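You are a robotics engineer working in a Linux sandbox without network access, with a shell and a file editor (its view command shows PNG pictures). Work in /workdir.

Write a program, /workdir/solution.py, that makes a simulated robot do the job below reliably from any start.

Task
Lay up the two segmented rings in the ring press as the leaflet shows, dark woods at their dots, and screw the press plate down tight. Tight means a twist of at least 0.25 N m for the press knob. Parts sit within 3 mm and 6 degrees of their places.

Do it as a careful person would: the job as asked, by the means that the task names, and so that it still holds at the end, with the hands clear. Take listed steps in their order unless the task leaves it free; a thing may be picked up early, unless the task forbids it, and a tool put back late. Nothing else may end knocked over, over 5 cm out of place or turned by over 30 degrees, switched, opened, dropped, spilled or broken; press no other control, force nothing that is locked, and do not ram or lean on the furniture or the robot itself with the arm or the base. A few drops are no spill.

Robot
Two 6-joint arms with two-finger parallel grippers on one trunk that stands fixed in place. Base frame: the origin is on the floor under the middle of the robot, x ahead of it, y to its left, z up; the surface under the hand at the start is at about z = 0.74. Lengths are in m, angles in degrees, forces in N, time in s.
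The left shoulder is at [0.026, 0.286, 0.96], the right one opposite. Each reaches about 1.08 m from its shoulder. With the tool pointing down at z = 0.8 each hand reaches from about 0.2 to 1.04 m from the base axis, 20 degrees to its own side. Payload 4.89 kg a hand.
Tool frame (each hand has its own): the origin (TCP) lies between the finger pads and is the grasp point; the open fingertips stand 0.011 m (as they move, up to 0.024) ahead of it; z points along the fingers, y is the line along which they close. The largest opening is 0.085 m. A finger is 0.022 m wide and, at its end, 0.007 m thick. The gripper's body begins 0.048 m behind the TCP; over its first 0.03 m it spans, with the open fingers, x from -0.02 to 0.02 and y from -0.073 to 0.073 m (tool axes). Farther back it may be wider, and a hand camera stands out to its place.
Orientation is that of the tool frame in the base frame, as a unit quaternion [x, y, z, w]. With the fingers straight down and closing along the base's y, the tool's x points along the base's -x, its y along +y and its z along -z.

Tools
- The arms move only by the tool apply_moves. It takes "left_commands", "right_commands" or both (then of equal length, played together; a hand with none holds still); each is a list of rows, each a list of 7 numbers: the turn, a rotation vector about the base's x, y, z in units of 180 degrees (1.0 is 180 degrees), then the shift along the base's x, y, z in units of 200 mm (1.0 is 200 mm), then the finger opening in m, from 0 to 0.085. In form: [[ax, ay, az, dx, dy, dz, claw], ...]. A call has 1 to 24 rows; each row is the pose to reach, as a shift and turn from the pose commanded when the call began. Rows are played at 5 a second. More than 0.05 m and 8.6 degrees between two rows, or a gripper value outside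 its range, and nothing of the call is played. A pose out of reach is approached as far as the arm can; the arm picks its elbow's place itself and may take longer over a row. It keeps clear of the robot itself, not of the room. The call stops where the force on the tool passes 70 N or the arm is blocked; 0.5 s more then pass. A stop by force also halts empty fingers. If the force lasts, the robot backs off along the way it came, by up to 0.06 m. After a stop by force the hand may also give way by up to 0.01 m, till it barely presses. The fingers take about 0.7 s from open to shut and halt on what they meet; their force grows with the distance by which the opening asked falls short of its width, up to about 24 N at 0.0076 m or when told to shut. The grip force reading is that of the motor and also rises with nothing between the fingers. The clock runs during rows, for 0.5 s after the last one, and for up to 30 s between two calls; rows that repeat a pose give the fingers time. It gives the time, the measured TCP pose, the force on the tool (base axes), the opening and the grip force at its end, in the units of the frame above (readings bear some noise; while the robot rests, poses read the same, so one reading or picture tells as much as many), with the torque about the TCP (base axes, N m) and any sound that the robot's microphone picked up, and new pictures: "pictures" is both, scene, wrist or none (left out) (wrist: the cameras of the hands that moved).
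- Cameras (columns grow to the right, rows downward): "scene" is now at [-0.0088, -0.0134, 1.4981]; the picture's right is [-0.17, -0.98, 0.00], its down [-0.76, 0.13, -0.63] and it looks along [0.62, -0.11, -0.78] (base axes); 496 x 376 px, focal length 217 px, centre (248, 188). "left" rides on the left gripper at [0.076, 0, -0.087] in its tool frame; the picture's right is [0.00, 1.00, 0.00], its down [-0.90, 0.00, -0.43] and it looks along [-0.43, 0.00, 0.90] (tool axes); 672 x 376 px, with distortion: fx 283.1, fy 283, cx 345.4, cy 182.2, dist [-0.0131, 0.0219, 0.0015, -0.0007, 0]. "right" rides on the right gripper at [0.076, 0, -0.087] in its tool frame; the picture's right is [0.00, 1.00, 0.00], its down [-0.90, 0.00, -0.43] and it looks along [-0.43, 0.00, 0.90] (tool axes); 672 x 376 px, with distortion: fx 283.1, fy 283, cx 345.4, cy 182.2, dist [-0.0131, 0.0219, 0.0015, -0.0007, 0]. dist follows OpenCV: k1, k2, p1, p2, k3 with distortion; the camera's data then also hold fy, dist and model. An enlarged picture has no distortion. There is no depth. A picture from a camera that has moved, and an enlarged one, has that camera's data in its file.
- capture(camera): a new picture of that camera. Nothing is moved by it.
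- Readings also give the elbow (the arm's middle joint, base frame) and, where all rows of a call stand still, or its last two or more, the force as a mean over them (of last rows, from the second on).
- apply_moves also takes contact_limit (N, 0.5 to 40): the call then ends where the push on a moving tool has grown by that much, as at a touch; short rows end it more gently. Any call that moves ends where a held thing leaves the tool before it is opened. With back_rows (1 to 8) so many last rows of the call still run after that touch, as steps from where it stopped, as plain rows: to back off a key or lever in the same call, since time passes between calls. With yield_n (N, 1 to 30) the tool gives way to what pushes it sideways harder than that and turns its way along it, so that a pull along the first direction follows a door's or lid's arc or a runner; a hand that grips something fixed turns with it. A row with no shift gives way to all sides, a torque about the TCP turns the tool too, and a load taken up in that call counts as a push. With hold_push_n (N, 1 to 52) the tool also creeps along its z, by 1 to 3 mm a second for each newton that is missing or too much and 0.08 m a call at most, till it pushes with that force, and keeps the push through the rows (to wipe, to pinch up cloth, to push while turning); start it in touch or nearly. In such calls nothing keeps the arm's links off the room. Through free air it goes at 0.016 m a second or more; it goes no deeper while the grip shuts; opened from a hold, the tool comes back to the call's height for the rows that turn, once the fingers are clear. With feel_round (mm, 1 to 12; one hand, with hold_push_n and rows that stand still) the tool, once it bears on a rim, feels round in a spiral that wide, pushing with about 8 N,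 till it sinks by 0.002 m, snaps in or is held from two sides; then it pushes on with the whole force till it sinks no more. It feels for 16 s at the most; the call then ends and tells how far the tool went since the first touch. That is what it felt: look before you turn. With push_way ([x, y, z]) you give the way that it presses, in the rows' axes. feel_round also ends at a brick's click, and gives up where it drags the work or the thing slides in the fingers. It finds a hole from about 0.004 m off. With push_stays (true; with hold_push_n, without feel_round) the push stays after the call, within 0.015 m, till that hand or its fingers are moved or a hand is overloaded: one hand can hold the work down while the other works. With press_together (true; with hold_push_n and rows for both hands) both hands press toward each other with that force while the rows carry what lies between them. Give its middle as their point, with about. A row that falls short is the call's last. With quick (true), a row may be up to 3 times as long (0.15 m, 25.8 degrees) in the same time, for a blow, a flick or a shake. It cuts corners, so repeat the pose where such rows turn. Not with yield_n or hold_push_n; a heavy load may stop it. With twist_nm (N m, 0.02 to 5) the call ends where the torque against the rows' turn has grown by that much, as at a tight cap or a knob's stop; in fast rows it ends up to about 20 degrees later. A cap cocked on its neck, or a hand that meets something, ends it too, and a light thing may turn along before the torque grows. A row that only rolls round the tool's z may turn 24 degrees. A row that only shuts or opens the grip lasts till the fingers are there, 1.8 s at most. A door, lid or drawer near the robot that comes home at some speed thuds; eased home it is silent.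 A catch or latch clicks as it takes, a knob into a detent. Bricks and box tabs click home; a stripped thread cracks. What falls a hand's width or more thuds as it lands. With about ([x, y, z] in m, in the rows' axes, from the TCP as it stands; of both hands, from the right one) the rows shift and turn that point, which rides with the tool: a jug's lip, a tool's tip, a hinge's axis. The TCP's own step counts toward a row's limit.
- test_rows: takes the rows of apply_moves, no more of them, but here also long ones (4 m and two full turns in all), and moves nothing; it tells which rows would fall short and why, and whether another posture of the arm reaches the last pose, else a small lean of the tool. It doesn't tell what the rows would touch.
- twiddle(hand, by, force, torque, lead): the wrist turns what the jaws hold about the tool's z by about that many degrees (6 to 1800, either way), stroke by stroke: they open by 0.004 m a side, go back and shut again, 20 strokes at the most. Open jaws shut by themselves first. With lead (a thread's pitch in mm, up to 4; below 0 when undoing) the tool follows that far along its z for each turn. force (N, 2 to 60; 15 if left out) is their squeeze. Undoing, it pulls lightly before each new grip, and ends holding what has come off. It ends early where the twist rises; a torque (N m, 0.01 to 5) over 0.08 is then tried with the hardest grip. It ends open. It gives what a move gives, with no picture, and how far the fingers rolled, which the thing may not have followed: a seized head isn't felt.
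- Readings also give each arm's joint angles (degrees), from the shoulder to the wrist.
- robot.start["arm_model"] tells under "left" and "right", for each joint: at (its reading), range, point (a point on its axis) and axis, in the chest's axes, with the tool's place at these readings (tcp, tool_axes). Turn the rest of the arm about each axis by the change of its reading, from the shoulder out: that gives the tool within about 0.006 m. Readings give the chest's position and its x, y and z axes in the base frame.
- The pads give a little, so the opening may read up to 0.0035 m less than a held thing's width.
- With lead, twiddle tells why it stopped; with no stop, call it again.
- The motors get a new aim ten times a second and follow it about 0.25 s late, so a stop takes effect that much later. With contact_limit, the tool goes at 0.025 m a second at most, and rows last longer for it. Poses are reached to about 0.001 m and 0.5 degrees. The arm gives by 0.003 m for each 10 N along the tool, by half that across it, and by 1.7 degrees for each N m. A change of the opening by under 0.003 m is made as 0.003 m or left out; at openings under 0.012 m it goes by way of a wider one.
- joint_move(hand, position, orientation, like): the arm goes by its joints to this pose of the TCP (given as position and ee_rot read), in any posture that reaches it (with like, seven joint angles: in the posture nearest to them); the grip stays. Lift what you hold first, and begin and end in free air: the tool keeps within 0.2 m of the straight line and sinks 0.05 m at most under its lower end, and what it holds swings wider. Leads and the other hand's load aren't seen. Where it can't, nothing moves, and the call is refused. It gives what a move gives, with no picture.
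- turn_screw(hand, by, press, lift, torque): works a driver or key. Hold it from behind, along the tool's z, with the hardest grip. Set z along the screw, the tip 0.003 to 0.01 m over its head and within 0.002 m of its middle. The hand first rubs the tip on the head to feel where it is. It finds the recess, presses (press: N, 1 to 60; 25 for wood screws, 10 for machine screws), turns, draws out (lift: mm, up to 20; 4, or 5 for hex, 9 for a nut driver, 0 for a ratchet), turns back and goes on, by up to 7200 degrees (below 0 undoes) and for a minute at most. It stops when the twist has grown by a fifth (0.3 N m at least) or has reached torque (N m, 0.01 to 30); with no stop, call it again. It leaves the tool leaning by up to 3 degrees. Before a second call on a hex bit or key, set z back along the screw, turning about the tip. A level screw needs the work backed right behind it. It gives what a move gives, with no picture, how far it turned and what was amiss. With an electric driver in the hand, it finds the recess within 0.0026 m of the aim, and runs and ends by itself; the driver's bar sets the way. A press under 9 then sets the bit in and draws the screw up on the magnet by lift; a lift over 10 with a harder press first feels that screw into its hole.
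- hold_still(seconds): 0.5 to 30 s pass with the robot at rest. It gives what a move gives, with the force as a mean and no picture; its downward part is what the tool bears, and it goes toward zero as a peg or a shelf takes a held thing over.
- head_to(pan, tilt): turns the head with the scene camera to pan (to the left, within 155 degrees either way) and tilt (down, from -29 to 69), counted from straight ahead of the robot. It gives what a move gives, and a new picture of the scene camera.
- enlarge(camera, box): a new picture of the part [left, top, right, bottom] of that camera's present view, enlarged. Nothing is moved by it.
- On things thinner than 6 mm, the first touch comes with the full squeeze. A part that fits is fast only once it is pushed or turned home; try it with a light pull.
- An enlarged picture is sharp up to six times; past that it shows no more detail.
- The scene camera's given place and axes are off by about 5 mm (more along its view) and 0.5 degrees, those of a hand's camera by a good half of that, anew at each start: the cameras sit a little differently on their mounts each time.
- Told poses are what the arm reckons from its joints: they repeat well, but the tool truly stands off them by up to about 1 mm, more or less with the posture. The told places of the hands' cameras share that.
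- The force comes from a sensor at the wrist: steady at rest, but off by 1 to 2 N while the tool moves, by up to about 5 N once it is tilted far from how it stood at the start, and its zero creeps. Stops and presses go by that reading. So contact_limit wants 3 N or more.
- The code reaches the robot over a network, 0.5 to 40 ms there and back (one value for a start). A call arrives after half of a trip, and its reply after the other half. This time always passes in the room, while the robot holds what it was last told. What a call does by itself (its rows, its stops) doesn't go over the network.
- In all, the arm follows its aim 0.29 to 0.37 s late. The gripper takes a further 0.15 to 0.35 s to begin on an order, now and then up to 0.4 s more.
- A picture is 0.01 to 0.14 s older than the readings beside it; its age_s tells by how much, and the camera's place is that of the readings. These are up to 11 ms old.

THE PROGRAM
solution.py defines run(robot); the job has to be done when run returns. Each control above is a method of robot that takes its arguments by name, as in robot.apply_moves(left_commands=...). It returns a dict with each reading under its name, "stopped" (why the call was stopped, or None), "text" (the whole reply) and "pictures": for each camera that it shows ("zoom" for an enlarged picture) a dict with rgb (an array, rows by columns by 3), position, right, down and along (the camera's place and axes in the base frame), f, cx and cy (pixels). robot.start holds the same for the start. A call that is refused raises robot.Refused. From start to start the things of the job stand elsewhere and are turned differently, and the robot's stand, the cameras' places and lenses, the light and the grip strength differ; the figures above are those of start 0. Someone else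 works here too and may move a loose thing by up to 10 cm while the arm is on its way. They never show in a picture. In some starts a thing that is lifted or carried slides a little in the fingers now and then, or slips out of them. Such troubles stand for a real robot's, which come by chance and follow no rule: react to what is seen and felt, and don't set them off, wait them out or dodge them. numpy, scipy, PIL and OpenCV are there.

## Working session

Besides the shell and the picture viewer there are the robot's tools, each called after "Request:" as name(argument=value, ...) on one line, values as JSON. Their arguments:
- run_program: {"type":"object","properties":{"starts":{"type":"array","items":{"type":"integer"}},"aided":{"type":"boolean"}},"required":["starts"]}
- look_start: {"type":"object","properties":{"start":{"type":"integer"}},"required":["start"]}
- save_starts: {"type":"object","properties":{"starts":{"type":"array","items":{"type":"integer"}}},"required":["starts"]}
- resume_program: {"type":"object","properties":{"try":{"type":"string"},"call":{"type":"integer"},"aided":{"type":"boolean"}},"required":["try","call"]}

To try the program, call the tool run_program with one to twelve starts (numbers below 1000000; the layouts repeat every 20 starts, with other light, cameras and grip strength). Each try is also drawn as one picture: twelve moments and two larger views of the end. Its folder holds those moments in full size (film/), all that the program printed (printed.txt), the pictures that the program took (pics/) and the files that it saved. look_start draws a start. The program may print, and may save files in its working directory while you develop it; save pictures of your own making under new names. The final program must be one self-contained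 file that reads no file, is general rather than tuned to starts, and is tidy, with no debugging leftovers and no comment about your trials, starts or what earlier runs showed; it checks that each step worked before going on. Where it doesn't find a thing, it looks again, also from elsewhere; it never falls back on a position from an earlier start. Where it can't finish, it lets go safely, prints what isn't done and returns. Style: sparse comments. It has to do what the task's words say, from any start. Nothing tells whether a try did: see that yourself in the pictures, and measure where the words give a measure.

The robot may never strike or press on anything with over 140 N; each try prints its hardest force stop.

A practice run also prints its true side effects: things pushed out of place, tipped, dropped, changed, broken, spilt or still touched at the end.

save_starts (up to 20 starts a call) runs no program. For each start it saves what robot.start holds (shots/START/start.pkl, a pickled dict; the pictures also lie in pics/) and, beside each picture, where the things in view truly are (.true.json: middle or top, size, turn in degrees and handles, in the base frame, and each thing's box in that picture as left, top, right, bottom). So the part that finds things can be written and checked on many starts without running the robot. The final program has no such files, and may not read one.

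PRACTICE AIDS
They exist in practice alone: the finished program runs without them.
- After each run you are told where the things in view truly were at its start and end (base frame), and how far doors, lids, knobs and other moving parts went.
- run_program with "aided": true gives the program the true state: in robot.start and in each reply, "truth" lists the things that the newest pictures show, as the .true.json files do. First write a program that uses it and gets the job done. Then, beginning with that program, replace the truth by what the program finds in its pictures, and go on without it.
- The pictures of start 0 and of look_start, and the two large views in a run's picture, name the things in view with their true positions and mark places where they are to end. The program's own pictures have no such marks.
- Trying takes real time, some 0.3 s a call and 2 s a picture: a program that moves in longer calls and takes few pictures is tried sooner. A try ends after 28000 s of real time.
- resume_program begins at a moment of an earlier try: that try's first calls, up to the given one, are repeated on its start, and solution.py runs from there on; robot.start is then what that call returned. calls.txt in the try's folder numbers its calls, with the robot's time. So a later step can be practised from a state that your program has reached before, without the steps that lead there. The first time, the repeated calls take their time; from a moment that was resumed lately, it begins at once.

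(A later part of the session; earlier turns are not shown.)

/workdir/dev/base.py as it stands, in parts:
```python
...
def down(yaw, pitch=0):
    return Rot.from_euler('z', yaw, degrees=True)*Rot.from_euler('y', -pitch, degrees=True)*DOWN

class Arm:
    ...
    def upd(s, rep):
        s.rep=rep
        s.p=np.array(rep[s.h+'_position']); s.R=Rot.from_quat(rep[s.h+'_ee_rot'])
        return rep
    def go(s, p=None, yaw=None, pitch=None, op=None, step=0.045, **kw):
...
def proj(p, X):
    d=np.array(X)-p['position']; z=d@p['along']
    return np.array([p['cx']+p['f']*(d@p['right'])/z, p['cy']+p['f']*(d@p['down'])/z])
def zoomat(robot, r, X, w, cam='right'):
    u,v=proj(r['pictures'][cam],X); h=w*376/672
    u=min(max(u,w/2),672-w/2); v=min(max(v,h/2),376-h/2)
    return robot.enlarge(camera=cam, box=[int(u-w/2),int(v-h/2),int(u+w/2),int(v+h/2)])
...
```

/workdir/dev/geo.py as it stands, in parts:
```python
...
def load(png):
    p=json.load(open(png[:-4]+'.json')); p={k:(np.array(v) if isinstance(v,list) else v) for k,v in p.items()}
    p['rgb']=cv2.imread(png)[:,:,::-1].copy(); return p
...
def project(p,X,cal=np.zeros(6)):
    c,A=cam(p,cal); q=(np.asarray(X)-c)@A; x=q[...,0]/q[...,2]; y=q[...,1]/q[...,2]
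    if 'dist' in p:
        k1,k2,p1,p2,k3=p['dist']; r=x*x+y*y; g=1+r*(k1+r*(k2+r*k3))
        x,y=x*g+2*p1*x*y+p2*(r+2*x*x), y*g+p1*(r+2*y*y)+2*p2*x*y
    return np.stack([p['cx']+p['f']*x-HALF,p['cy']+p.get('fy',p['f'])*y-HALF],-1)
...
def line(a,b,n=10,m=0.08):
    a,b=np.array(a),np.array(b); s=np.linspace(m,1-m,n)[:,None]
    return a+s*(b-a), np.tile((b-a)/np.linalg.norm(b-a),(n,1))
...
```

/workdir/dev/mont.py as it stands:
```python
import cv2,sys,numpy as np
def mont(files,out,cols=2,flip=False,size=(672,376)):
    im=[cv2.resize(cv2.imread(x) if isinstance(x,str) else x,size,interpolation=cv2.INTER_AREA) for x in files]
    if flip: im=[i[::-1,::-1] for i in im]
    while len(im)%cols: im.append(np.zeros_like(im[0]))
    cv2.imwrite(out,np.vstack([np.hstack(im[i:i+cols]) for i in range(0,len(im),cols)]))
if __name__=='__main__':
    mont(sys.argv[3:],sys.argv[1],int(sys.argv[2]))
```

View /workdir/pics/a.png

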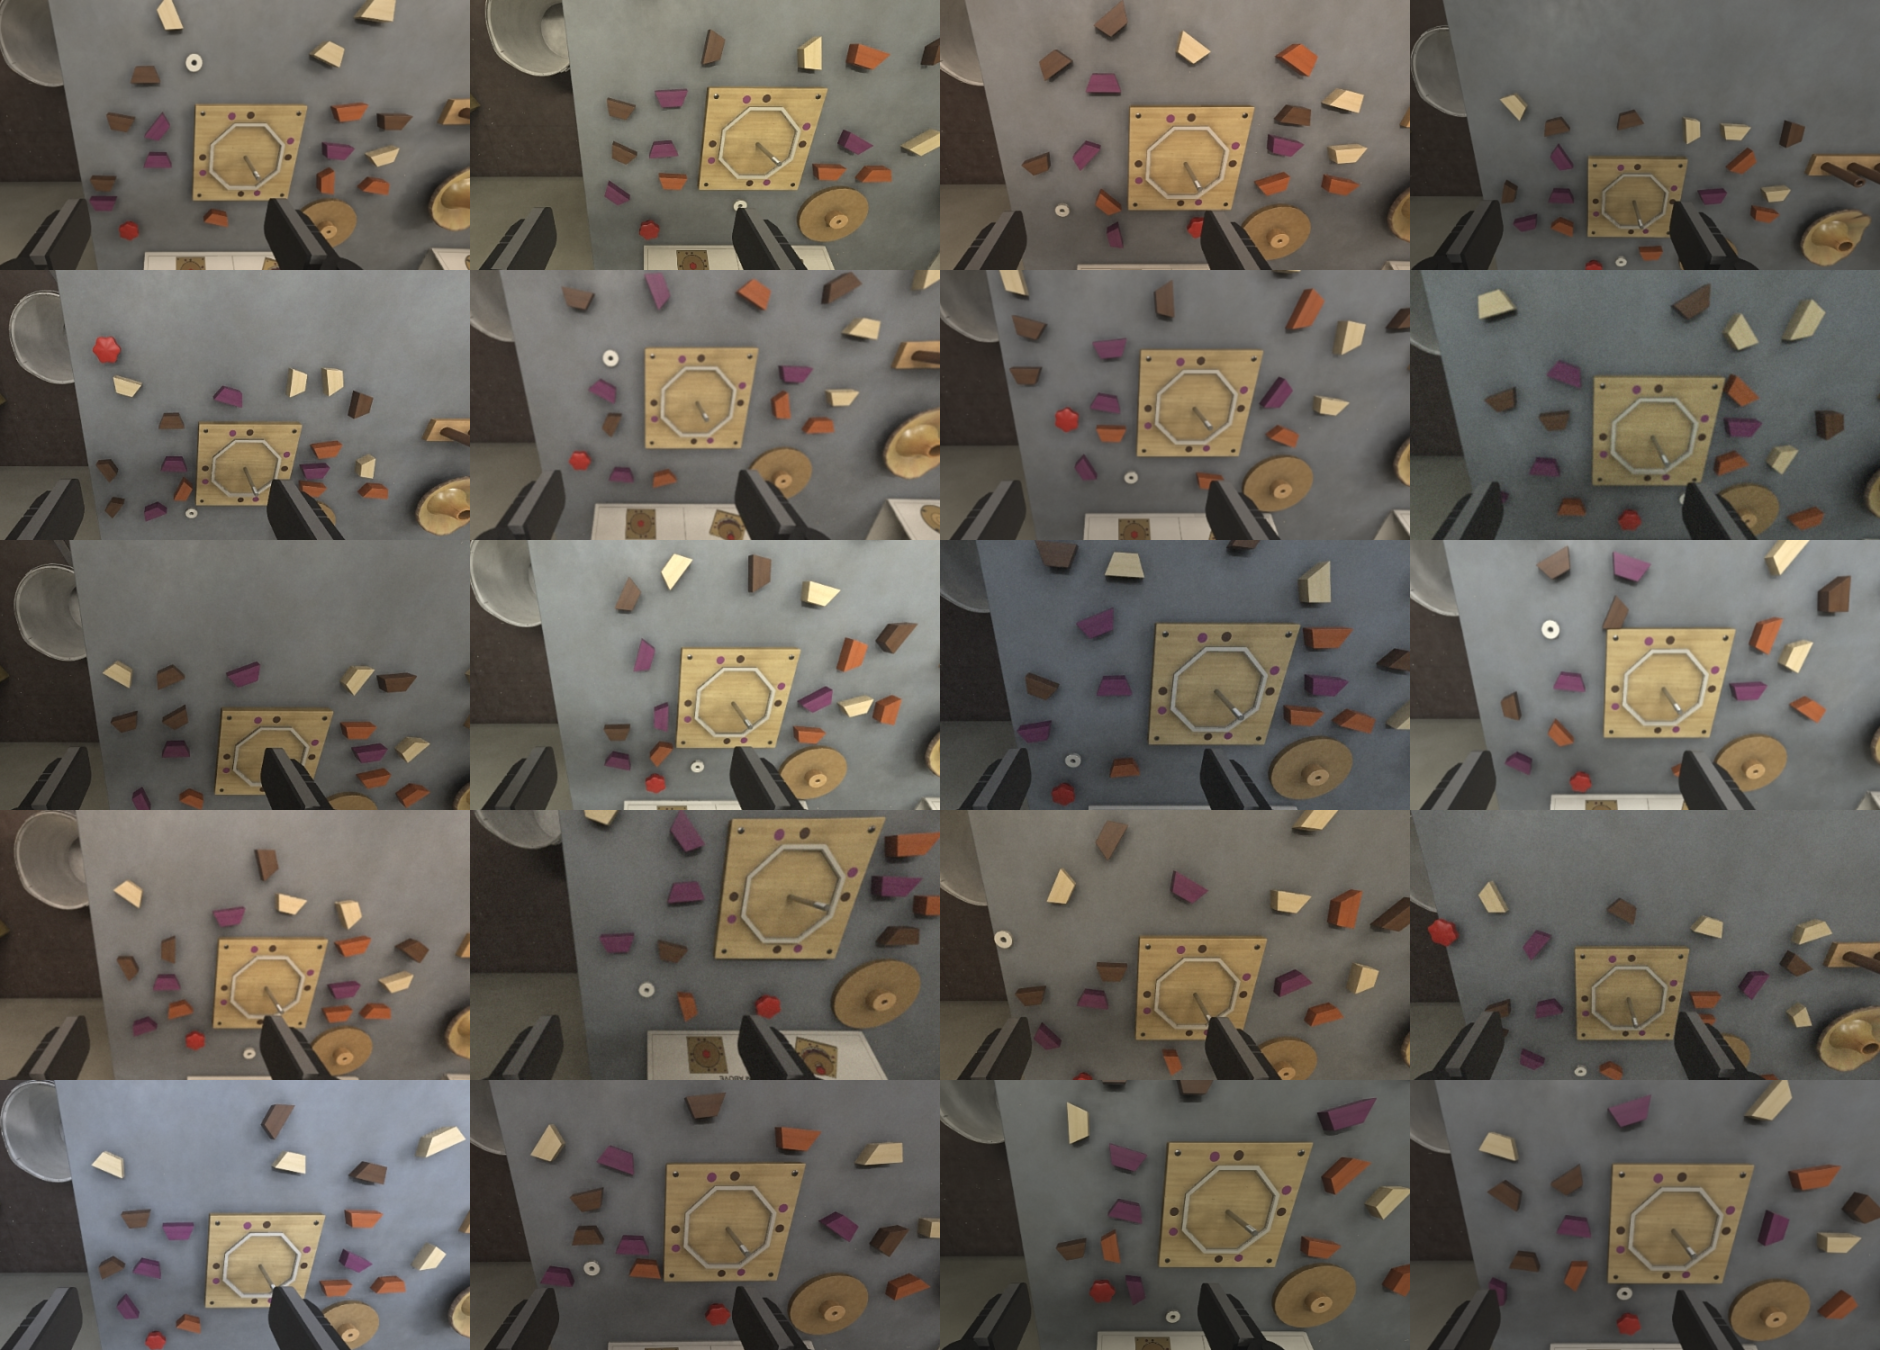

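```bash
cd /workdir/dev; cat > lay.py <<'E'
from geo import *
from mont import mont
import pickle
np.set_printoptions(precision=3,suppress=True,linewidth=150)
def ortho(p,x0,x1,y0,y1,z,res):
    X,Y=np.meshgrid(np.arange(x1,x0,-res),np.arange(y1,y0,-res),indexing='ij')
    P=np.stack([X,Y,0*X+z],-1); uv=project(p,P).astype(np.float32)
    return cv2.remap(p['rgb'],uv[...,0],uv[...,1],cv2.INTER_LINEAR),P
ims=[];C=[]
for s in range(20):
    d=pickle.load(open(f'../shots/{s}/start.pkl','rb')); p=d['pictures']['right']
    im,P=ortho(p,0.3,1.1,-0.4,0.4,0.758,0.002); f=np.log(im+8.); y=(f[...,1]-f[...,2]).astype(np.float32)
    g=np.arange(-55,56)*0.002; X,Y=np.meshgrid(-g,-g,indexing='ij'); T=((abs(X)<0.1)&(abs(Y)<0.1)).astype(np.float32)
    ap=np.max([X*np.cos(a)+Y*np.sin(a) for a in np.arange(8)*np.pi/4],0); T[(ap>0.064)&(ap<0.07)]=0.2
    r=cv2.matchTemplate(y,T,cv2.TM_CCOEFF_NORMED); i,j=np.unravel_index(r.argmax(),r.shape); c=P[i+55,j+55]; C.append(c)
    print(s,c,r.max().round(2),'dist L/R',np.hypot(c[0]-.06,c[1]-.42).round(3),np.hypot(c[0]-.06,c[1]+.42).round(3))
    o=[]
    for cam_ in ('right','left'):
        o.append(ortho(d['pictures'][cam_],c[0]-0.33,c[0]+0.37,c[1]-0.4,c[1]+0.55,0.745,0.002)[0])
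    a,b=o; im=np.where((a.sum(2)>150)[...,None]&((np.arange(a.shape[1])>150)[None,:,None]|(b.sum(2)<150)[...,None]),a,b)[:,:,::-1].copy()
    for k in range(1,7): cv2.line(im,(0,int((0.37-0.3+0.1*(k-1))/0.002)),(8,int((0.37-0.3+0.1*(k-1))/0.002)),(0,255,0))
    cv2.line(im,(0,60),(475,60),(0,255,0)); cv2.line(im,(100,0),(100,350),(0,255,0))
    ims.append(im)
np.save('pressxy.npy',C)
mont(ims,'../pics/a.png',4,size=(475,350))
E
python3 lay.py
```

```text
0 [ 0.668 -0.106  0.758] 0.78 dist L/R 0.804 0.684
1 [0.672 0.046 0.758] 0.73 dist L/R 0.717 0.769
2 [0.674 0.048 0.758] 0.75 dist L/R 0.718 0.772
3 [ 0.766 -0.056  0.758] 0.74 dist L/R 0.851 0.794
4 [0.774 0.046 0.758] 0.57 dist L/R 0.806 0.853
5 [ 0.618 -0.054  0.758] 0.83 dist L/R 0.732 0.667
6 [ 0.62  -0.002  0.758] 0.76 dist L/R 0.701 0.699
7 [0.674 0.1   0.758] 0.72 dist L/R 0.692 0.805
8 [0.766 0.042 0.758] 0.47 dist L/R 0.801 0.844
9 [ 0.718 -0.11   0.758] 0.78 dist L/R 0.845 0.727
10 [0.624 0.042 0.758] 0.79 dist L/R 0.679 0.729
11 [ 0.618 -0.052  0.758] 0.74 dist L/R 0.731 0.668
12 [0.718 0.092 0.758] 0.73 dist L/R 0.735 0.834
13 [0.622 0.046 0.758] 0.77 dist L/R 0.675 0.73
14 [ 0.668 -0.058  0.758] 0.67 dist L/R 0.773 0.708
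15 [ 0.718 -0.054  0.758] 0.76 dist L/R 0.811 0.753
16 [0.718 0.046 0.758] 0.6 dist L/R 0.757 0.806
17 [ 0.62  -0.006  0.758] 0.78 dist L/R 0.704 0.696
18 [ 0.624 -0.06   0.758] 0.81 dist L/R 0.741 0.669
19 [ 0.672 -0.104  0.758] 0.78 dist L/R 0.806 0.689
```

View /workdir/pics/a.png

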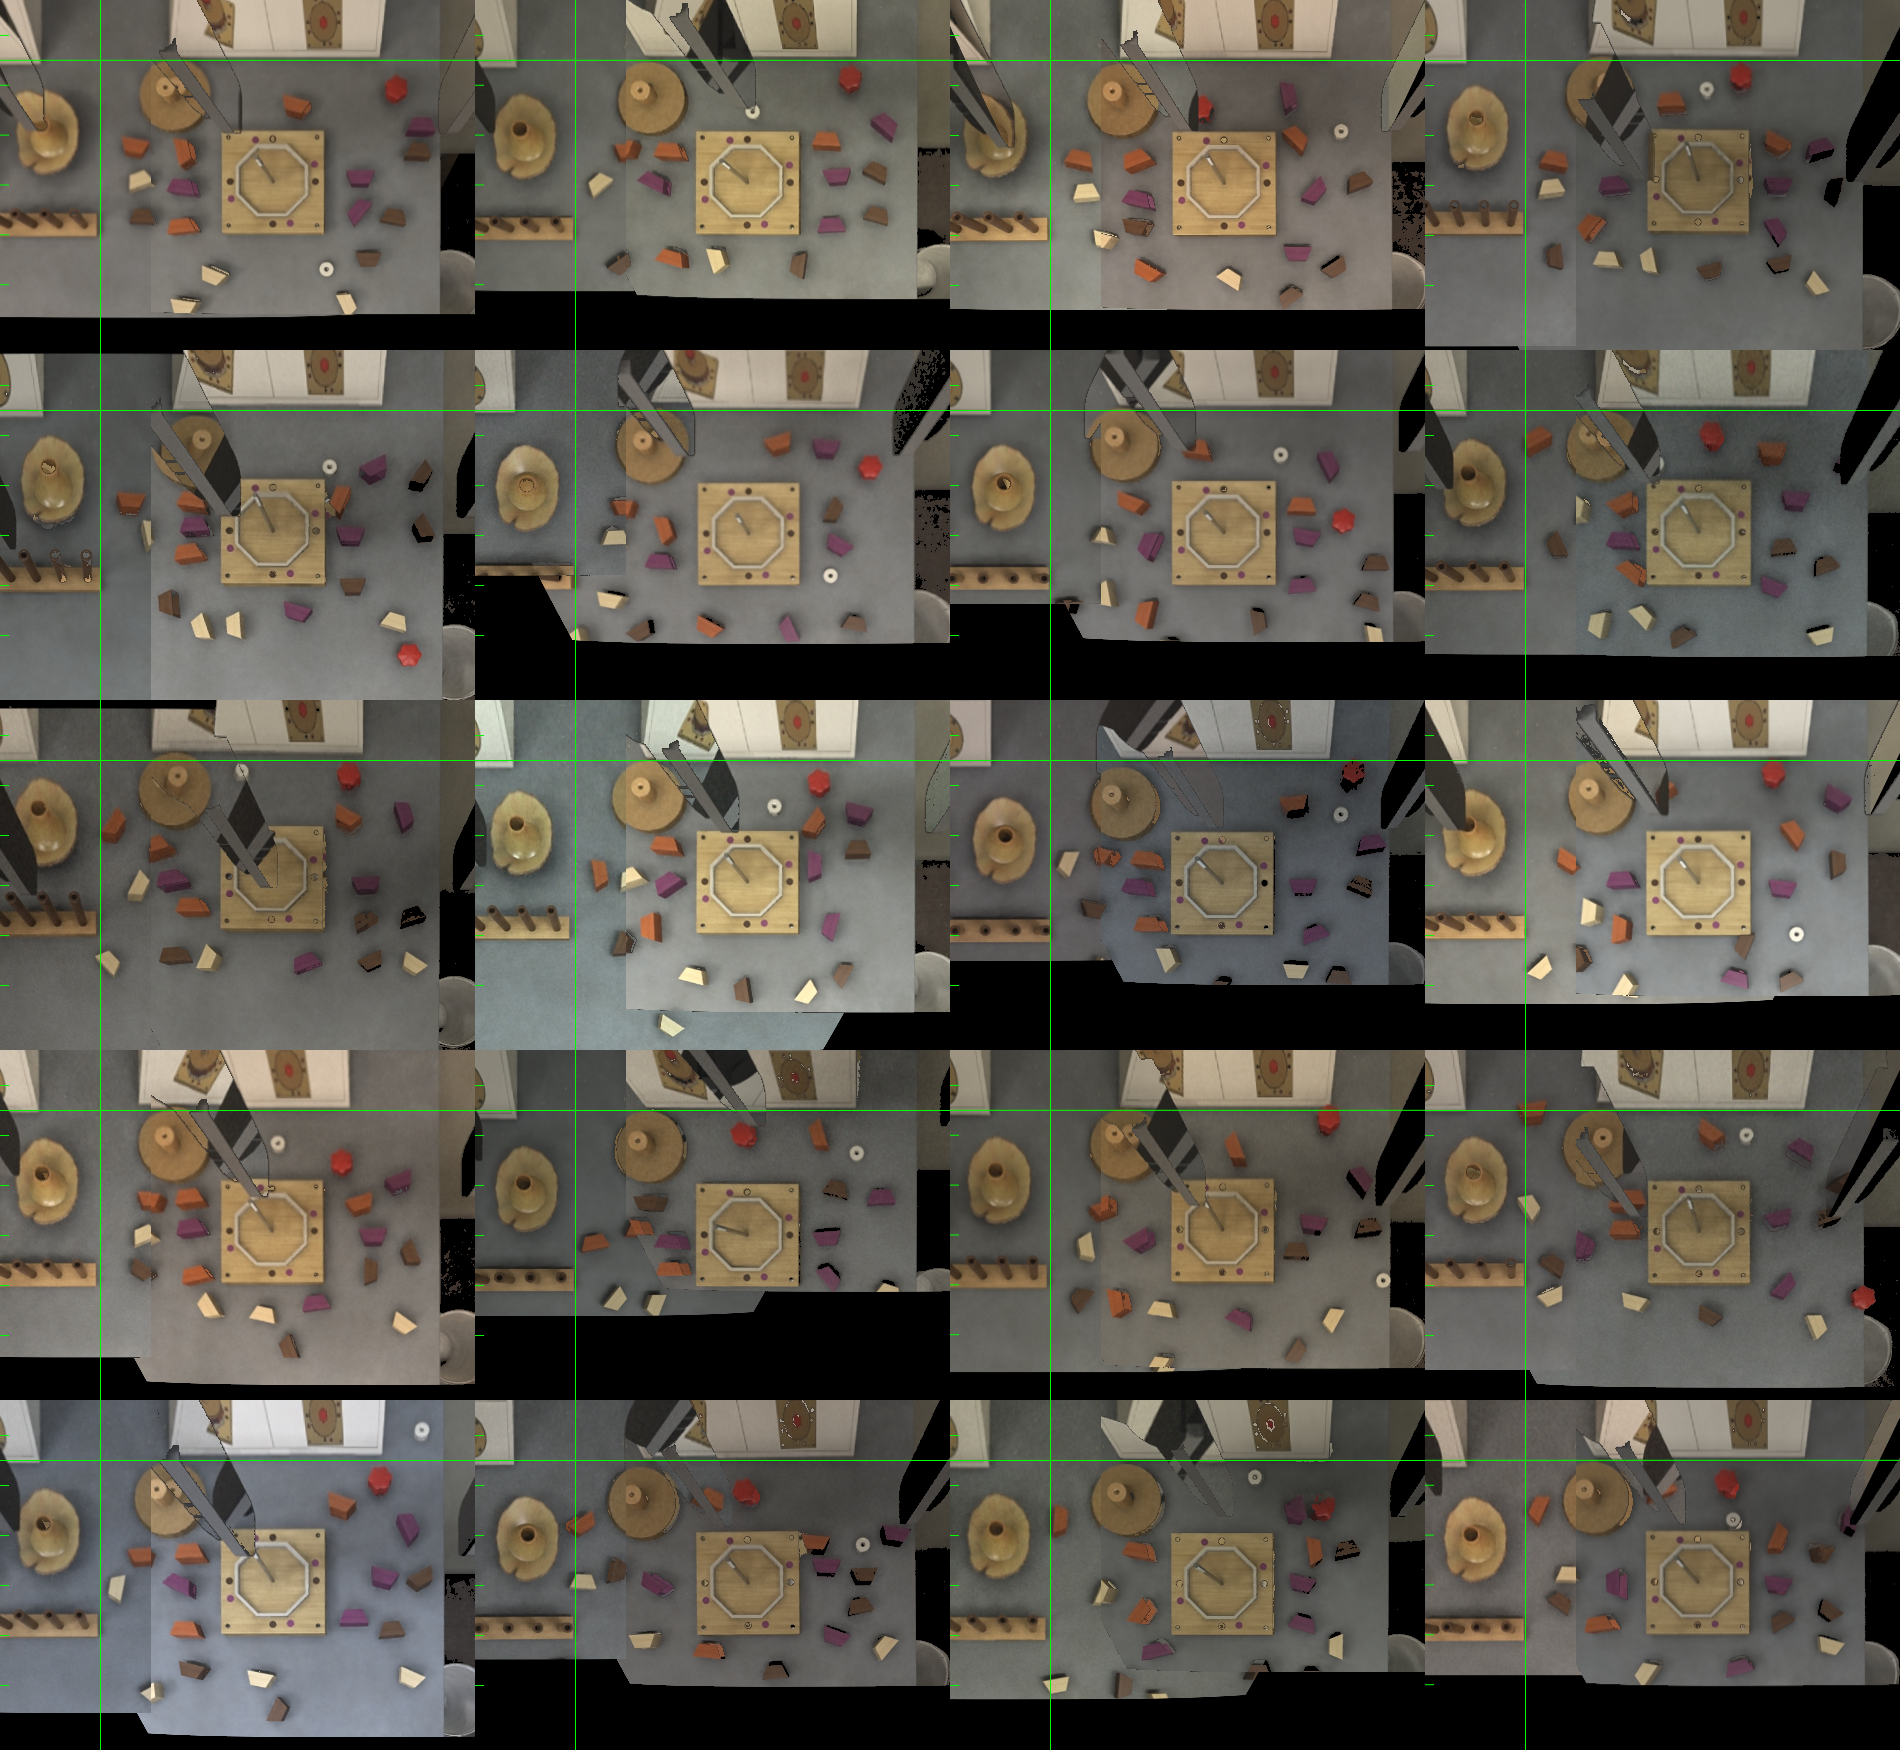

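```bash
cd /workdir; cat dev/base.py > solution.py; cat >> solution.py <<'E'
def goR(a,p,R,**kw):
    d=np.array(p)-a.p; rv=(R*a.R.inv()).as_rotvec(degrees=True)
    n=max(1,int(np.ceil(max(np.linalg.norm(d)/0.04, np.linalg.norm(rv)/7))))
    rows=[[float(x) for x in list(rv*(i+1)/n/180)+list(d*(i+1)/n/0.2)+[a.open]] for i in range(n)]
    return a.upd(a.r.apply_moves(**{a.h+'_commands':rows}, **kw))
def run(robot):
    a=Arm(robot,'right'); l=Arm(robot,'left')
    l.go([0.45,0.45,1.1])
    R0=down(-11,-38)
    for roll in (0,90):
        for op in (0.085,0.034):
            a.open=op
            goR(a,[0.42,-0.1,1.12],R0*Rot.from_euler('z',roll,degrees=True))
            r=goR(a,[0.42,-0.1,1.12],R0*Rot.from_euler('z',roll,degrees=True),pictures='scene')
            print(a.p,a.R.as_quat(),r['right_opening'])
            u,v=proj(r['pictures']['scene'],a.p+a.R.apply([0,0,-0.06]))
            robot.enlarge(camera='scene',box=[int(u-60),int(v-48),int(u+60),int(v+43)])
    goR(a,[0.45,-0.1,1.0],down(0))
    for op in (0.085,0.06,0.044,0.034,0.026,0.0):
        a.go([0.45,-0.1,0.775],0,0,op=op)
        r=a.go([0.45,-0.1,0.745],contact_limit=4,step=0.003)
        print(op,r['right_opening'],r['right_position'],r['right_force'],r['stopped'])
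        if op==0.085: print(r['text'])
        r=robot.hold_still(seconds=0.5); print('   ',r['right_position'],r['right_force'])
        a.upd(r)
    a.go([0.45,-0.1,0.9],op=0.085)
    for P,yaw,pitch,d in (([0.671,-0.04,0.76],0,-10,0.17),([0.671,-0.17,0.76],0,10,0.17),([0.61,-0.105,0.76],0,-25,0.17)):
        a.go([a.p[0],a.p[1],0.9])
        R=down(yaw,pitch); p=np.array(P)-R.apply([-0.35,0,0.937])*d-R.apply([0.076,0,-0.087]); p[2]=max(p[2],0.875)
        r=a.go(p,yaw,pitch,pictures='wrist'); zoomat(robot,r,P,112)
    r=a.go([0.85,-0.45,1.0],80,30,pictures='both')
E

```

```text
(no output)
```

Request:
run_program(starts=[0])

```text
start 0: the program ran to its end; ended at 56 s after 43 calls; force stops 0; side effects: none; picture: runs/007_start0/film.png
truly, at the start (base frame, m): walnut segment middle [0.517, -0.292, 0.75], turned 1.0 degrees; walnut segment middle [0.732, -0.389, 0.75], turned 177.0 degrees; walnut segment middle [0.601, 0.159, 0.75], turned 179.0 degrees; walnut segment middle [0.602, -0.342, 0.75], turned 169.0 degrees; maple segment middle [0.484, 0.013, 0.75], turned -23.0 degrees; maple segment middle [0.672, 0.165, 0.75], turned -159.0 degrees; maple segment middle [0.431, -0.251, 0.75], turned 115.0 degrees; maple segment middle [0.424, 0.07, 0.75], turned -8.0 degrees; purpleheart segment middle [0.661, 0.073, 0.75], turned 173.0 degrees; purpleheart segment middle [0.678, -0.276, 0.75], turned -1.0 degrees; purpleheart segment middle [0.614, -0.272, 0.75], turned -129.0 degrees; purpleheart segment middle [0.781, -0.395, 0.75], turned 179.0 degrees; cherry segment middle [0.584, 0.074, 0.75], turned -173.0 degrees; cherry segment middle [0.819, -0.149, 0.75], turned -15.0 degrees; cherry segment middle [0.73, 0.069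, 0.75], turned 103.0 degrees; cherry segment middle [0.738, 0.175, 0.75], turned -10.0 degrees
truly, at the end (base frame, m): walnut segment middle [0.517, -0.292, 0.75], turned 1.0 degrees; walnut segment middle [0.732, -0.389, 0.75], turned 177.0 degrees; walnut segment middle [0.601, 0.159, 0.75], turned 179.0 degrees; walnut segment middle [0.602, -0.342, 0.75], turned 169.0 degrees; maple segment middle [0.484, 0.013, 0.75], turned -23.0 degrees; maple segment middle [0.672, 0.165, 0.75], turned -159.0 degrees; maple segment middle [0.431, -0.251, 0.75], turned 115.0 degrees; maple segment middle [0.424, 0.07, 0.75], turned -8.0 degrees; purpleheart segment middle [0.661, 0.073, 0.75], turned 173.0 degrees; purpleheart segment middle [0.678, -0.276, 0.75], turned -1.0 degrees; purpleheart segment middle [0.614, -0.272, 0.75], turned -129.0 degrees; purpleheart segment middle [0.781, -0.395, 0.75], turned 179.0 degrees; cherry segment middle [0.584, 0.074, 0.75], turned -173.0 degrees; cherry segment middle [0.819, -0.149, 0.75], turned -15.0 degrees; cherry segment middle [0.73, 0.069, 0.75], turned 103.0 degrees; cherry segment middle [0.738, 0.175, 0.75], turned -10.0 degrees
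tion: [0.0001, 0.0001, 0.96]
chest axes: [[1.0, 0.0, 0.0], [0.0, 1.0, 0.0], [0.0, 0.0, 1.0]]
head pan, tilt: [-9.9, 50.9]
stopped in row 11 (right hand): the force on the tool changed by as much as was asked; the commanded pose now lies on the row's line, as far along as the tool got
    [0.45, -0.1, 0.7516] [-0.4, 1.0, 0.7]
stopped stopped in row 7 (right hand): the force on the tool changed by as much as was asked; the commanded pose now lies on the row's line, as far along as the tool got
0.06 0.0605 [0.4496, -0.1001, 0.7591] [-0.4, -1.0, 0.8] stopped in row 7 (right hand): the force on the tool changed by as much as was asked; the commanded pose now lies on the row's line, as far along as the tool got
    [0.4496, -0.1001, 0.7591] [-0.4, -1.4, 0.5]
stopped stopped in row 7 (right hand): the force on the tool changed by as much as was asked; the commanded pose now lies on the row's line, as far along as the tool got
0.044 0.044 [0.4505, -0.0998, 0.7622] [-0.4, -0.3, 0.4] stopped in row 7 (right hand): the force on the tool changed by as much as was asked; the commanded pose now lies on the row's line, as far along as the tool got
    [0.4505, -0.0998, 0.7622] [-1.2, -0.3, 0.1]
stopped stopped in row 6 (right hand): the force on the tool changed by as much as was asked; the commanded pose now lies on the row's line, as far along as the tool got
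0.034 0.034 [0.4506, -0.0999, 0.7634] [-1.6, -0.5, 0.3] stopped in row 6 (right hand): the force on the tool changed by as much as was asked; the commanded pose now lies on the row's line, as far along as the tool got
    [0.4506, -0.0999, 0.7634] [-1.2, -0.2, 0.0]
stopped stopped in row 6 (right hand): the force on the tool changed by as much as was asked; the commanded pose now lies on the row's line, as far along as the tool got
0.026 0.0265 [0.4502, -0.1, 0.7642] [-0.6, -0.4, -0.7] stopped in row 6 (right hand): the force on the tool changed by as much as was asked; the commanded pose now lies on the row's line, as far along as the tool got
    [0.4501, -0.1, 0.7642] [-0.8, -0.1, -0.8]
stopped stopped in row 6 (right hand): the force on the tool changed by as much as was asked; the commanded pose now lies on the row's line, as far along as the tool got
0.0 0.0 [0.4501, -0.0996, 0.7644] [-0.2, -0.7, 0.3] stopped in row 6 (right hand): the force on the tool changed by as much as was asked; the commanded pose now lies on the row's line, as far along as the tool got
    [0.4501, -0.0996, 0.7644] [-0.4, -0.4, 0.1]
```

```bash
cd /workdir; ls runs/007_start0/pics | grep png | tr '\n' ' '; python3 -c "
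import sys;sys.path.insert(0,'dev')
from mont import *
import glob
f=sorted(glob.glob('runs/007_start0/pics/*zoom.png'))
mont(f[:4],'pics/a.png',2,size=(744,564))
mont(f[4:]+sorted(glob.glob('runs/007_start0/pics/*right.png'))[-1:],'pics/b.png',2)
"
```

```text
000_left.png 000_right.png 000_scene.png 003_scene.png 004_zoom.png 006_scene.png 007_zoom.png 009_scene.png 010_zoom.png 012_scene.png 013_zoom.png 040_right.png 042_zoom.png 044_right.png 045_zoom.png 047_right.png 048_zoom.png 049_right.png 049_scene.png 
```

View /workdir/pics/a.png

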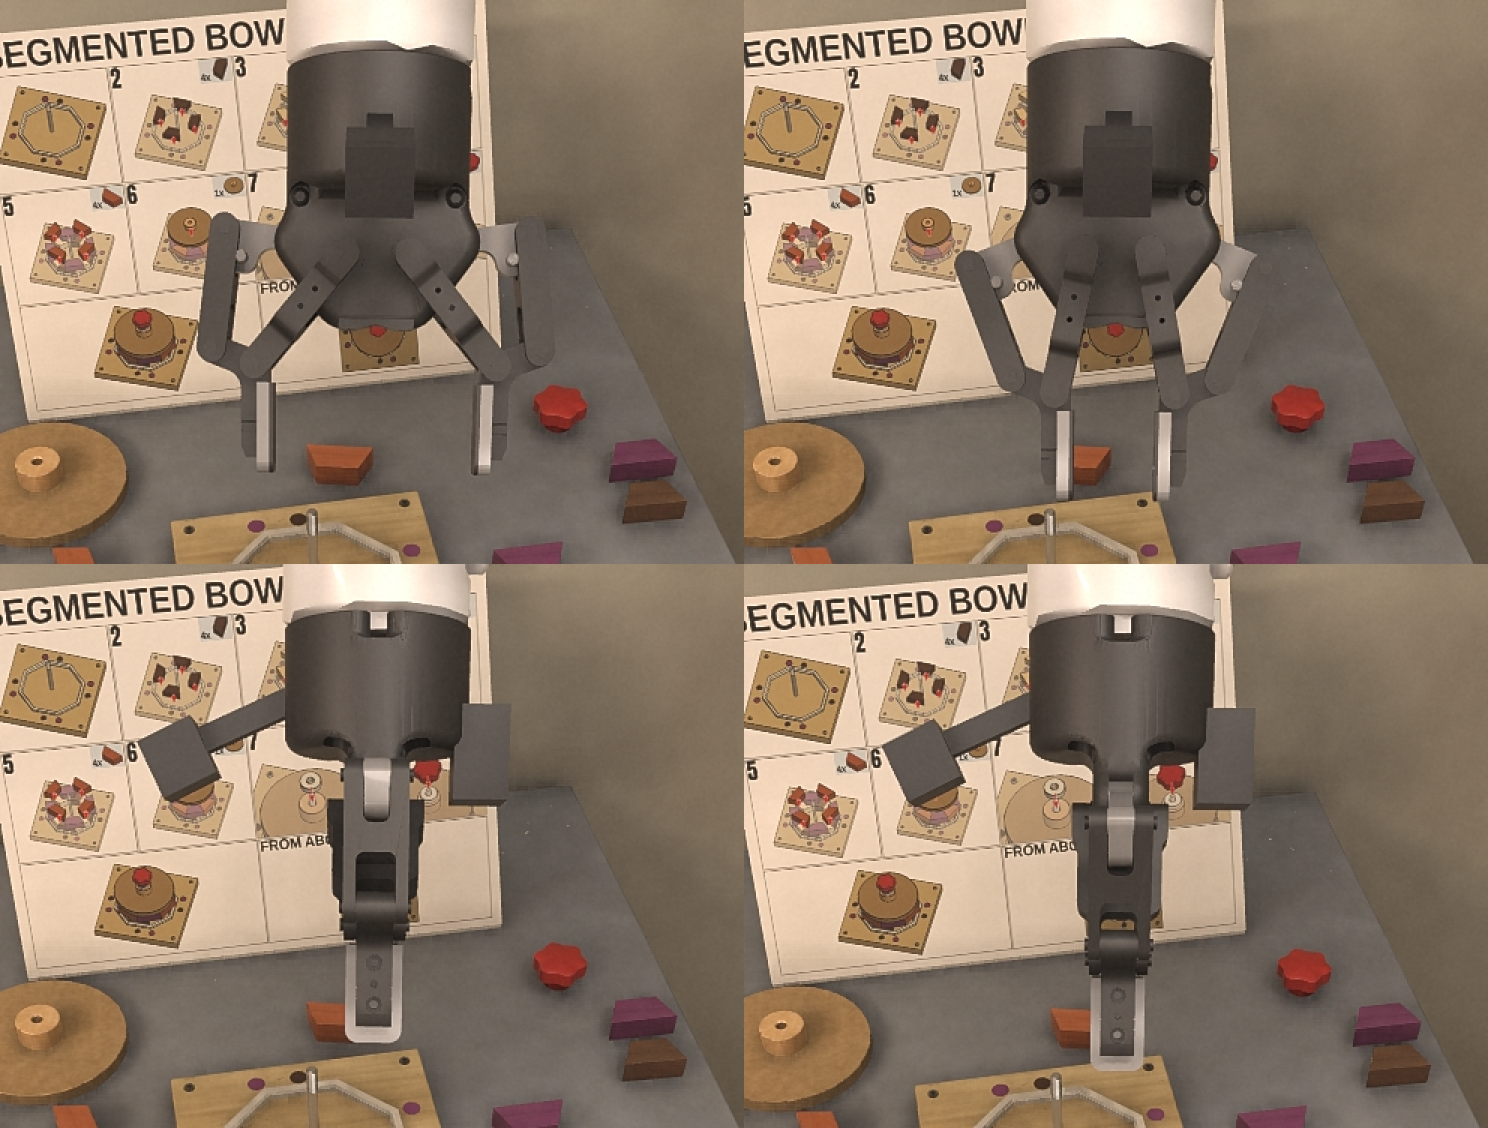

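View /workdir/pics/b.png

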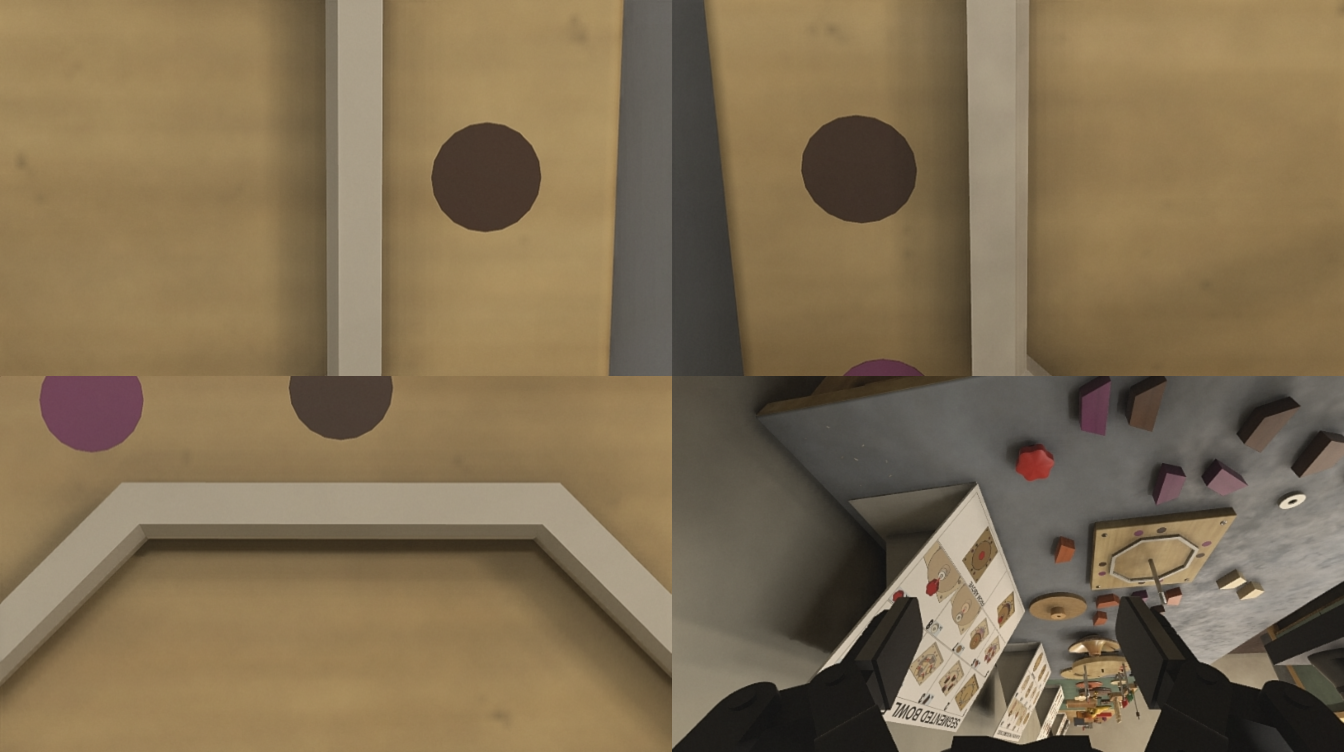

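```bash
cd /workdir; cat > dev/base2.py <<'E'
import numpy as np, cv2
from scipy.spatial.transform import Rotation as Rot
np.set_printoptions(precision=4,suppress=True,linewidth=150)
DOWN = Rot.from_quat([0,1,0,0])
def down(yaw, pitch=0):
    return Rot.from_euler('z', yaw, degrees=True)*Rot.from_euler('y', -pitch, degrees=True)*DOWN
class Arm:
    def __init__(s, robot, hand):
        s.r=robot; s.h=hand; s.upd(robot.start); s.open=0.085; s.yaw=0; s.pitch=0; s.cp=s.p; s.cR=s.R
    def upd(s, rep):
        s.rep=rep
        s.p=np.array(rep[s.h+'_position']); s.R=Rot.from_quat(rep[s.h+'_ee_rot'])
        return rep
    def err(s): return (s.p-s.cp)*1000,(s.R*s.cR.inv()).as_rotvec(degrees=True).round(2)
    def go(s, p=None, yaw=None, pitch=None, op=None, step=0.045, rest=0, **kw):
        p=s.cp if p is None else np.array(p,float)
        yaw=s.yaw if yaw is None else yaw; pitch=s.pitch if pitch is None else pitch
        if op is not None: s.open=op
        p0,y0,t0=s.cp,s.yaw,s.pitch
        n=max(1,int(np.ceil(max(np.linalg.norm(p-p0)/step, np.hypot(yaw-y0,pitch-t0)/8))))
        for k in range(0,n+rest,20):
            rows=[]
            for i in range(k,min(n+rest,k+20)):
                f=min(1,(i+1)/n); R=down(y0+f*(yaw-y0),t0+f*(pitch-t0)); q=p0+f*(p-p0)
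                rv=(R*s.cR.inv()).as_rotvec(degrees=True)
                rows.append([float(x) for x in list(rv/180)+list((q-s.cp)/0.2)+[s.open]])
            k2=dict(kw)
            if k+20<n+rest: k2.pop('pictures',None)
            rep=s.upd(s.r.apply_moves(**{s.h+'_commands':rows}, **k2)); s.cp,s.cR=q,R
            if rep['stopped']: print('stopped',rep['stopped'][:80]); s.cp=s.p; break
        s.yaw,s.pitch=yaw,pitch
        return rep
E
cat dev/base2.py > solution.py; cat >> solution.py <<'E'
def run(robot):
    a=Arm(robot,'right'); l=Arm(robot,'left')
    l.go([0.45,0.45,1.1])
    for p,y in (([0.6,-0.2,0.9],0),([0.6,-0.2,0.88],0),([0.601,-0.2,0.88],0),([0.601,-0.2005,0.88],0),([0.601,-0.2005,0.88],1),([0.7,-0.1,0.9],90),([0.7,-0.1,0.88],90),([0.7,-0.1,0.88],90),([0.7,-0.1,0.9],90)):
        a.go(p,y,-30); e=a.err(); a.upd(robot.hold_still(seconds=0.5)); e2=a.err();  a.upd(robot.hold_still(seconds=1.5)); print(*e,*e2,*a.err())
    def tcp(c,yaw): return np.array(c)-down(yaw,-30).apply([0,0,0.0241])
    for src,sy,ang in (([0.517,-0.292],1,0),([0.602,-0.342],169,180)):
        yaw=sy-90
        g=tcp(src+[0.7545],yaw)
        a.go(g+[0,0,0.13],yaw,-30,op=0.04)
        a.go(g+[0,0,0.035],pictures='wrist')
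        a.go(g,contact_limit=4); print(*a.err())
        r=a.go(op=0.0,pictures='wrist'); print('closed',r['right_opening'],r['right_gripper_force'],r['t'],*a.err())
        r=a.go(g+[0,0,0.13],pictures='wrist'); print(r['right_opening'],r['right_force'])
        c=np.array([0.6713,-0.1051])+0.049*np.array([np.cos(np.radians(ang)),np.sin(np.radians(ang))])
        g=tcp(list(c)+[0.7725],ang-90)
        a.go(g+[0,0,0.115],ang-90)
        r=a.go(g+[0,0,0.025],pictures='both'); print(*a.err())
        robot.enlarge(camera='right',box=[177,110,513,298])
        r=a.go(g-[0,0,0.003],contact_limit=4,pictures='wrist'); print(a.p-g,r['right_force'],r['t'])
        r=a.go(op=0.034); print(r['right_opening'],r['right_force'],r['t'])
        r=a.go(g+[0,0,0.03],pictures='wrist'); print(r['right_opening'],r['right_force'],r['t'])
        r=a.go(g+[0,0,0.115])
E

```

```text
(no output)
```

Request:
run_program(starts=[0])

```text
start 0: the program ran to its end; ended at 79 s after 54 calls; force stops 0; side effects: none; picture: runs/008_start0/film.png
truly, at the start (base frame, m): walnut segment middle [0.517, -0.292, 0.75], turned 1.0 degrees; walnut segment middle [0.732, -0.389, 0.75], turned 177.0 degrees; walnut segment middle [0.601, 0.159, 0.75], turned 179.0 degrees; walnut segment middle [0.602, -0.342, 0.75], turned 169.0 degrees; maple segment middle [0.484, 0.013, 0.75], turned -23.0 degrees; maple segment middle [0.672, 0.165, 0.75], turned -159.0 degrees; maple segment middle [0.431, -0.251, 0.75], turned 115.0 degrees; maple segment middle [0.424, 0.07, 0.75], turned -8.0 degrees; purpleheart segment middle [0.661, 0.073, 0.75], turned 173.0 degrees; purpleheart segment middle [0.678, -0.276, 0.75], turned -1.0 degrees; purpleheart segment middle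 [0.614, -0.272, 0.75], turned -129.0 degrees; purpleheart segment middle [0.781, -0.395, 0.75], turned 179.0 degrees; cherry segment middle [0.584, 0.074, 0.75], turned -173.0 degrees; cherry segment middle [0.819, -0.149, 0.75], turned -15.0 degrees; cherry segment middle [0.73, 0.069, 0.75], turned 103.0 degrees; cherry segment middle [0.738, 0.175, 0.75], turned -10.0 degrees
truly, at the end (base frame, m): walnut segment middle [0.717, -0.103, 0.768], turned -4.0 degrees; walnut segment middle [0.732, -0.389, 0.75], turned 177.0 degrees; walnut segment middle [0.601, 0.159, 0.75], turned 179.0 degrees; walnut segment middle [0.622, -0.106, 0.768], turned 180.0 degrees; maple segment middle [0.484, 0.013, 0.75], turned -23.0 degrees; maple segment middle [0.672, 0.165, 0.75], turned -159.0 degrees; maple segment middle [0.431, -0.251, 0.75], turned 115.0 degrees; maple segment middle [0.424, 0.07, 0.75], turned -8.0 degrees; purpleheart segment middle [0.661, 0.073, 0.75], turned 173.0 degrees; purpleheart segment middle [0.678, -0.276, 0.75], turned -1.0 degrees; purpleheart segment middle [0.614, -0.272, 0.75], turned -129.0 degrees; purpleheart segment middle [0.781, -0.395, 0.75], turned 179.0 degrees; cherry segment middle [0.584, 0.074, 0.75], turned -173.0 degrees; cherry segment middle [0.819, -0.149, 0.75], turned -15.0 degrees; cherry segment middle [0.73, 0.069, 0.75], turned 103.0 degrees; cherry segment middle [0.738, 0.175, 0.75], turned -10.0 degrees
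[-0.2  0.4 -0.7] [0.03 0.13 0.11] [-0.3 -0.1 -0.4] [ 0.11 -0.09 -0.03] [-0.3 -0.1 -0.4] [ 0.11 -0.09 -0.03]
[0.1 0.  0.3] [ 0.22  0.02 -0.06] [ 0.  -0.1  0. ] [ 0.11 -0.09 -0.03] [ 0.  -0.1  0. ] [ 0.11 -0.09 -0.03]
[ 0.1 -0.3  0. ] [ 0.11 -0.09 -0.03] [ 0.1 -0.2  0. ] [ 0.11 -0.09 -0.03] [ 0.1 -0.2  0. ] [ 0.11 -0.09 -0.03]
[0.1 0.2 0. ] [ 0.11 -0.09 -0.03] [0.1 0.3 0. ] [ 0.11 -0.09 -0.03] [0.1 0.3 0. ] [ 0.11 -0.09 -0.03]
[0.1 0.3 0. ] [ 0.16 -0.09  0.03] [0.1 0.3 0. ] [ 0.16 -0.09  0.03] [0.1 0.3 0. ] [ 0.16 -0.09  0.03]
[ 0.2  0.8 -0.2] [-0.18  0.18  0.04] [-0.1  0.4  0.2] [-0.1  -0.1  -0.06] [-0.1  0.4  0.2] [-0.1  -0.1  -0.06]
[0.1 0.3 0.1] [-0.25 -0.1  -0.06] [0.  0.3 0.2] [-0.1  -0.1  -0.06] [0.  0.3 0.1] [-0.1  -0.1  -0.06]
[0.  0.3 0.1] [-0.1  -0.1  -0.06] [0.  0.3 0.1] [-0.1  -0.1  -0.06] [0.  0.3 0.1] [-0.1  -0.1  -0.06]
[-0.1  0.2 -0.3] [-0.1  -0.1  -0.06] [ 0.   0.2 -0.4] [-0.1  -0.1  -0.06] [ 0.   0.2 -0.4] [-0.1  -0.1  -0.06]
[0.2897 0.5482 0.4288] [-0.    0.02  0.18]
closed 0.0259 23.5 50.2 [0.2897 0.4482 0.4288] [-0.    0.02  0.18]
0.0259 [0.8, 0.8, -0.8]
[0.4    0.55   0.0288] [-0.1  -0.21 -0.14]
stopped stopped in row 1 (right hand): the force on the tool changed by as much as was a
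[0.0001 0.0006 0.0051] [1.0, 0.2, -0.5] 56.3
0.034 [0.7, 0.2, -0.6] 58.2
0.034 [1.0, 0.3, -1.0] 59.0
[ 0.2008 -0.2286  0.2288] [ 0.1  -0.15  0.12]
closed 0.0259 24.3 70.2 [ 0.2008 -0.2286  0.3288] [ 0.1  -0.15  0.12]
0.0259 [-2.0, -1.3, -0.6]
[ 0.3    -0.25   -0.3712] [ 0. -0.  0.]
stopped stopped in row 1 (right hand): the force on the tool changed by as much as was a
[ 0.0005 -0.0005  0.0002] [-1.8, -0.7, -0.2] 76.3
0.034 [-1.9, -0.7, 0.0] 77.5
0.034 [-1.5, -1.4, 0.1] 78.3
```

```bash
cd /workdir; cat runs/008_start0/printed.txt; ls runs/008_start0/pics | grep png | tr '\n' ' '; python3 -c "
import sys;sys.path.insert(0,'dev')
from mont import *
import glob
f=[x for x in sorted(glob.glob('runs/008_start0/pics/*.png'))[3:] if 'scene' not in x]
mont(f[:7]+f[-1:],'pics/a.png',2)
"
```

```text
[-0.2  0.4 -0.7] [0.03 0.13 0.11] [-0.3 -0.1 -0.4] [ 0.11 -0.09 -0.03] [-0.3 -0.1 -0.4] [ 0.11 -0.09 -0.03]
[0.1 0.  0.3] [ 0.22  0.02 -0.06] [ 0.  -0.1  0. ] [ 0.11 -0.09 -0.03] [ 0.  -0.1  0. ] [ 0.11 -0.09 -0.03]
[ 0.1 -0.3  0. ] [ 0.11 -0.09 -0.03] [ 0.1 -0.2  0. ] [ 0.11 -0.09 -0.03] [ 0.1 -0.2  0. ] [ 0.11 -0.09 -0.03]
[0.1 0.2 0. ] [ 0.11 -0.09 -0.03] [0.1 0.3 0. ] [ 0.11 -0.09 -0.03] [0.1 0.3 0. ] [ 0.11 -0.09 -0.03]
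[0.1 0.3 0. ] [ 0.16 -0.09  0.03] [0.1 0.3 0. ] [ 0.16 -0.09  0.03] [0.1 0.3 0. ] [ 0.16 -0.09  0.03]
[ 0.2  0.8 -0.2] [-0.18  0.18  0.04] [-0.1  0.4  0.2] [-0.1  -0.1  -0.06] [-0.1  0.4  0.2] [-0.1  -0.1  -0.06]
[0.1 0.3 0.1] [-0.25 -0.1  -0.06] [0.  0.3 0.2] [-0.1  -0.1  -0.06] [0.  0.3 0.1] [-0.1  -0.1  -0.06]
[0.  0.3 0.1] [-0.1  -0.1  -0.06] [0.  0.3 0.1] [-0.1  -0.1  -0.06] [0.  0.3 0.1] [-0.1  -0.1  -0.06]
[-0.1  0.2 -0.3] [-0.1  -0.1  -0.06] [ 0.   0.2 -0.4] [-0.1  -0.1  -0.06] [ 0.   0.2 -0.4] [-0.1  -0.1  -0.06]
[0.2897 0.5482 0.4288] [-0.    0.02  0.18]
closed 0.0259 23.5 50.2 [0.2897 0.4482 0.4288] [-0.    0.02  0.18]
0.0259 [0.8, 0.8, -0.8]
[0.4    0.55   0.0288] [-0.1  -0.21 -0.14]
stopped stopped in row 1 (right hand): the force on the tool changed by as much as was a
[0.0001 0.0006 0.0051] [1.0, 0.2, -0.5] 56.3
0.034 [0.7, 0.2, -0.6] 58.2
0.034 [1.0, 0.3, -1.0] 59.0
[ 0.2008 -0.2286  0.2288] [ 0.1  -0.15  0.12]
closed 0.0259 24.3 70.2 [ 0.2008 -0.2286  0.3288] [ 0.1  -0.15  0.12]
0.0259 [-2.0, -1.3, -0.6]
[ 0.3    -0.25   -0.3712] [ 0. -0.  0.]
stopped stopped in row 1 (right hand): the force on the tool changed by as much as was a
[ 0.0005 -0.0005  0.0002] [-1.8, -0.7, -0.2] 76.3
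0.034 [-1.9, -0.7, 0.0] 77.5
0.034 [-1.5, -1.4, 0.1] 78.3
000_left.png 000_right.png 000_scene.png 038_right.png 040_right.png 042_right.png 044_right.png 044_scene.png 045_zoom.png 046_right.png 048_right.png 054_right.png 056_right.png 057_right.png 060_right.png 060_scene.png 061_zoom.png 062_right.png 064_right.png 
```

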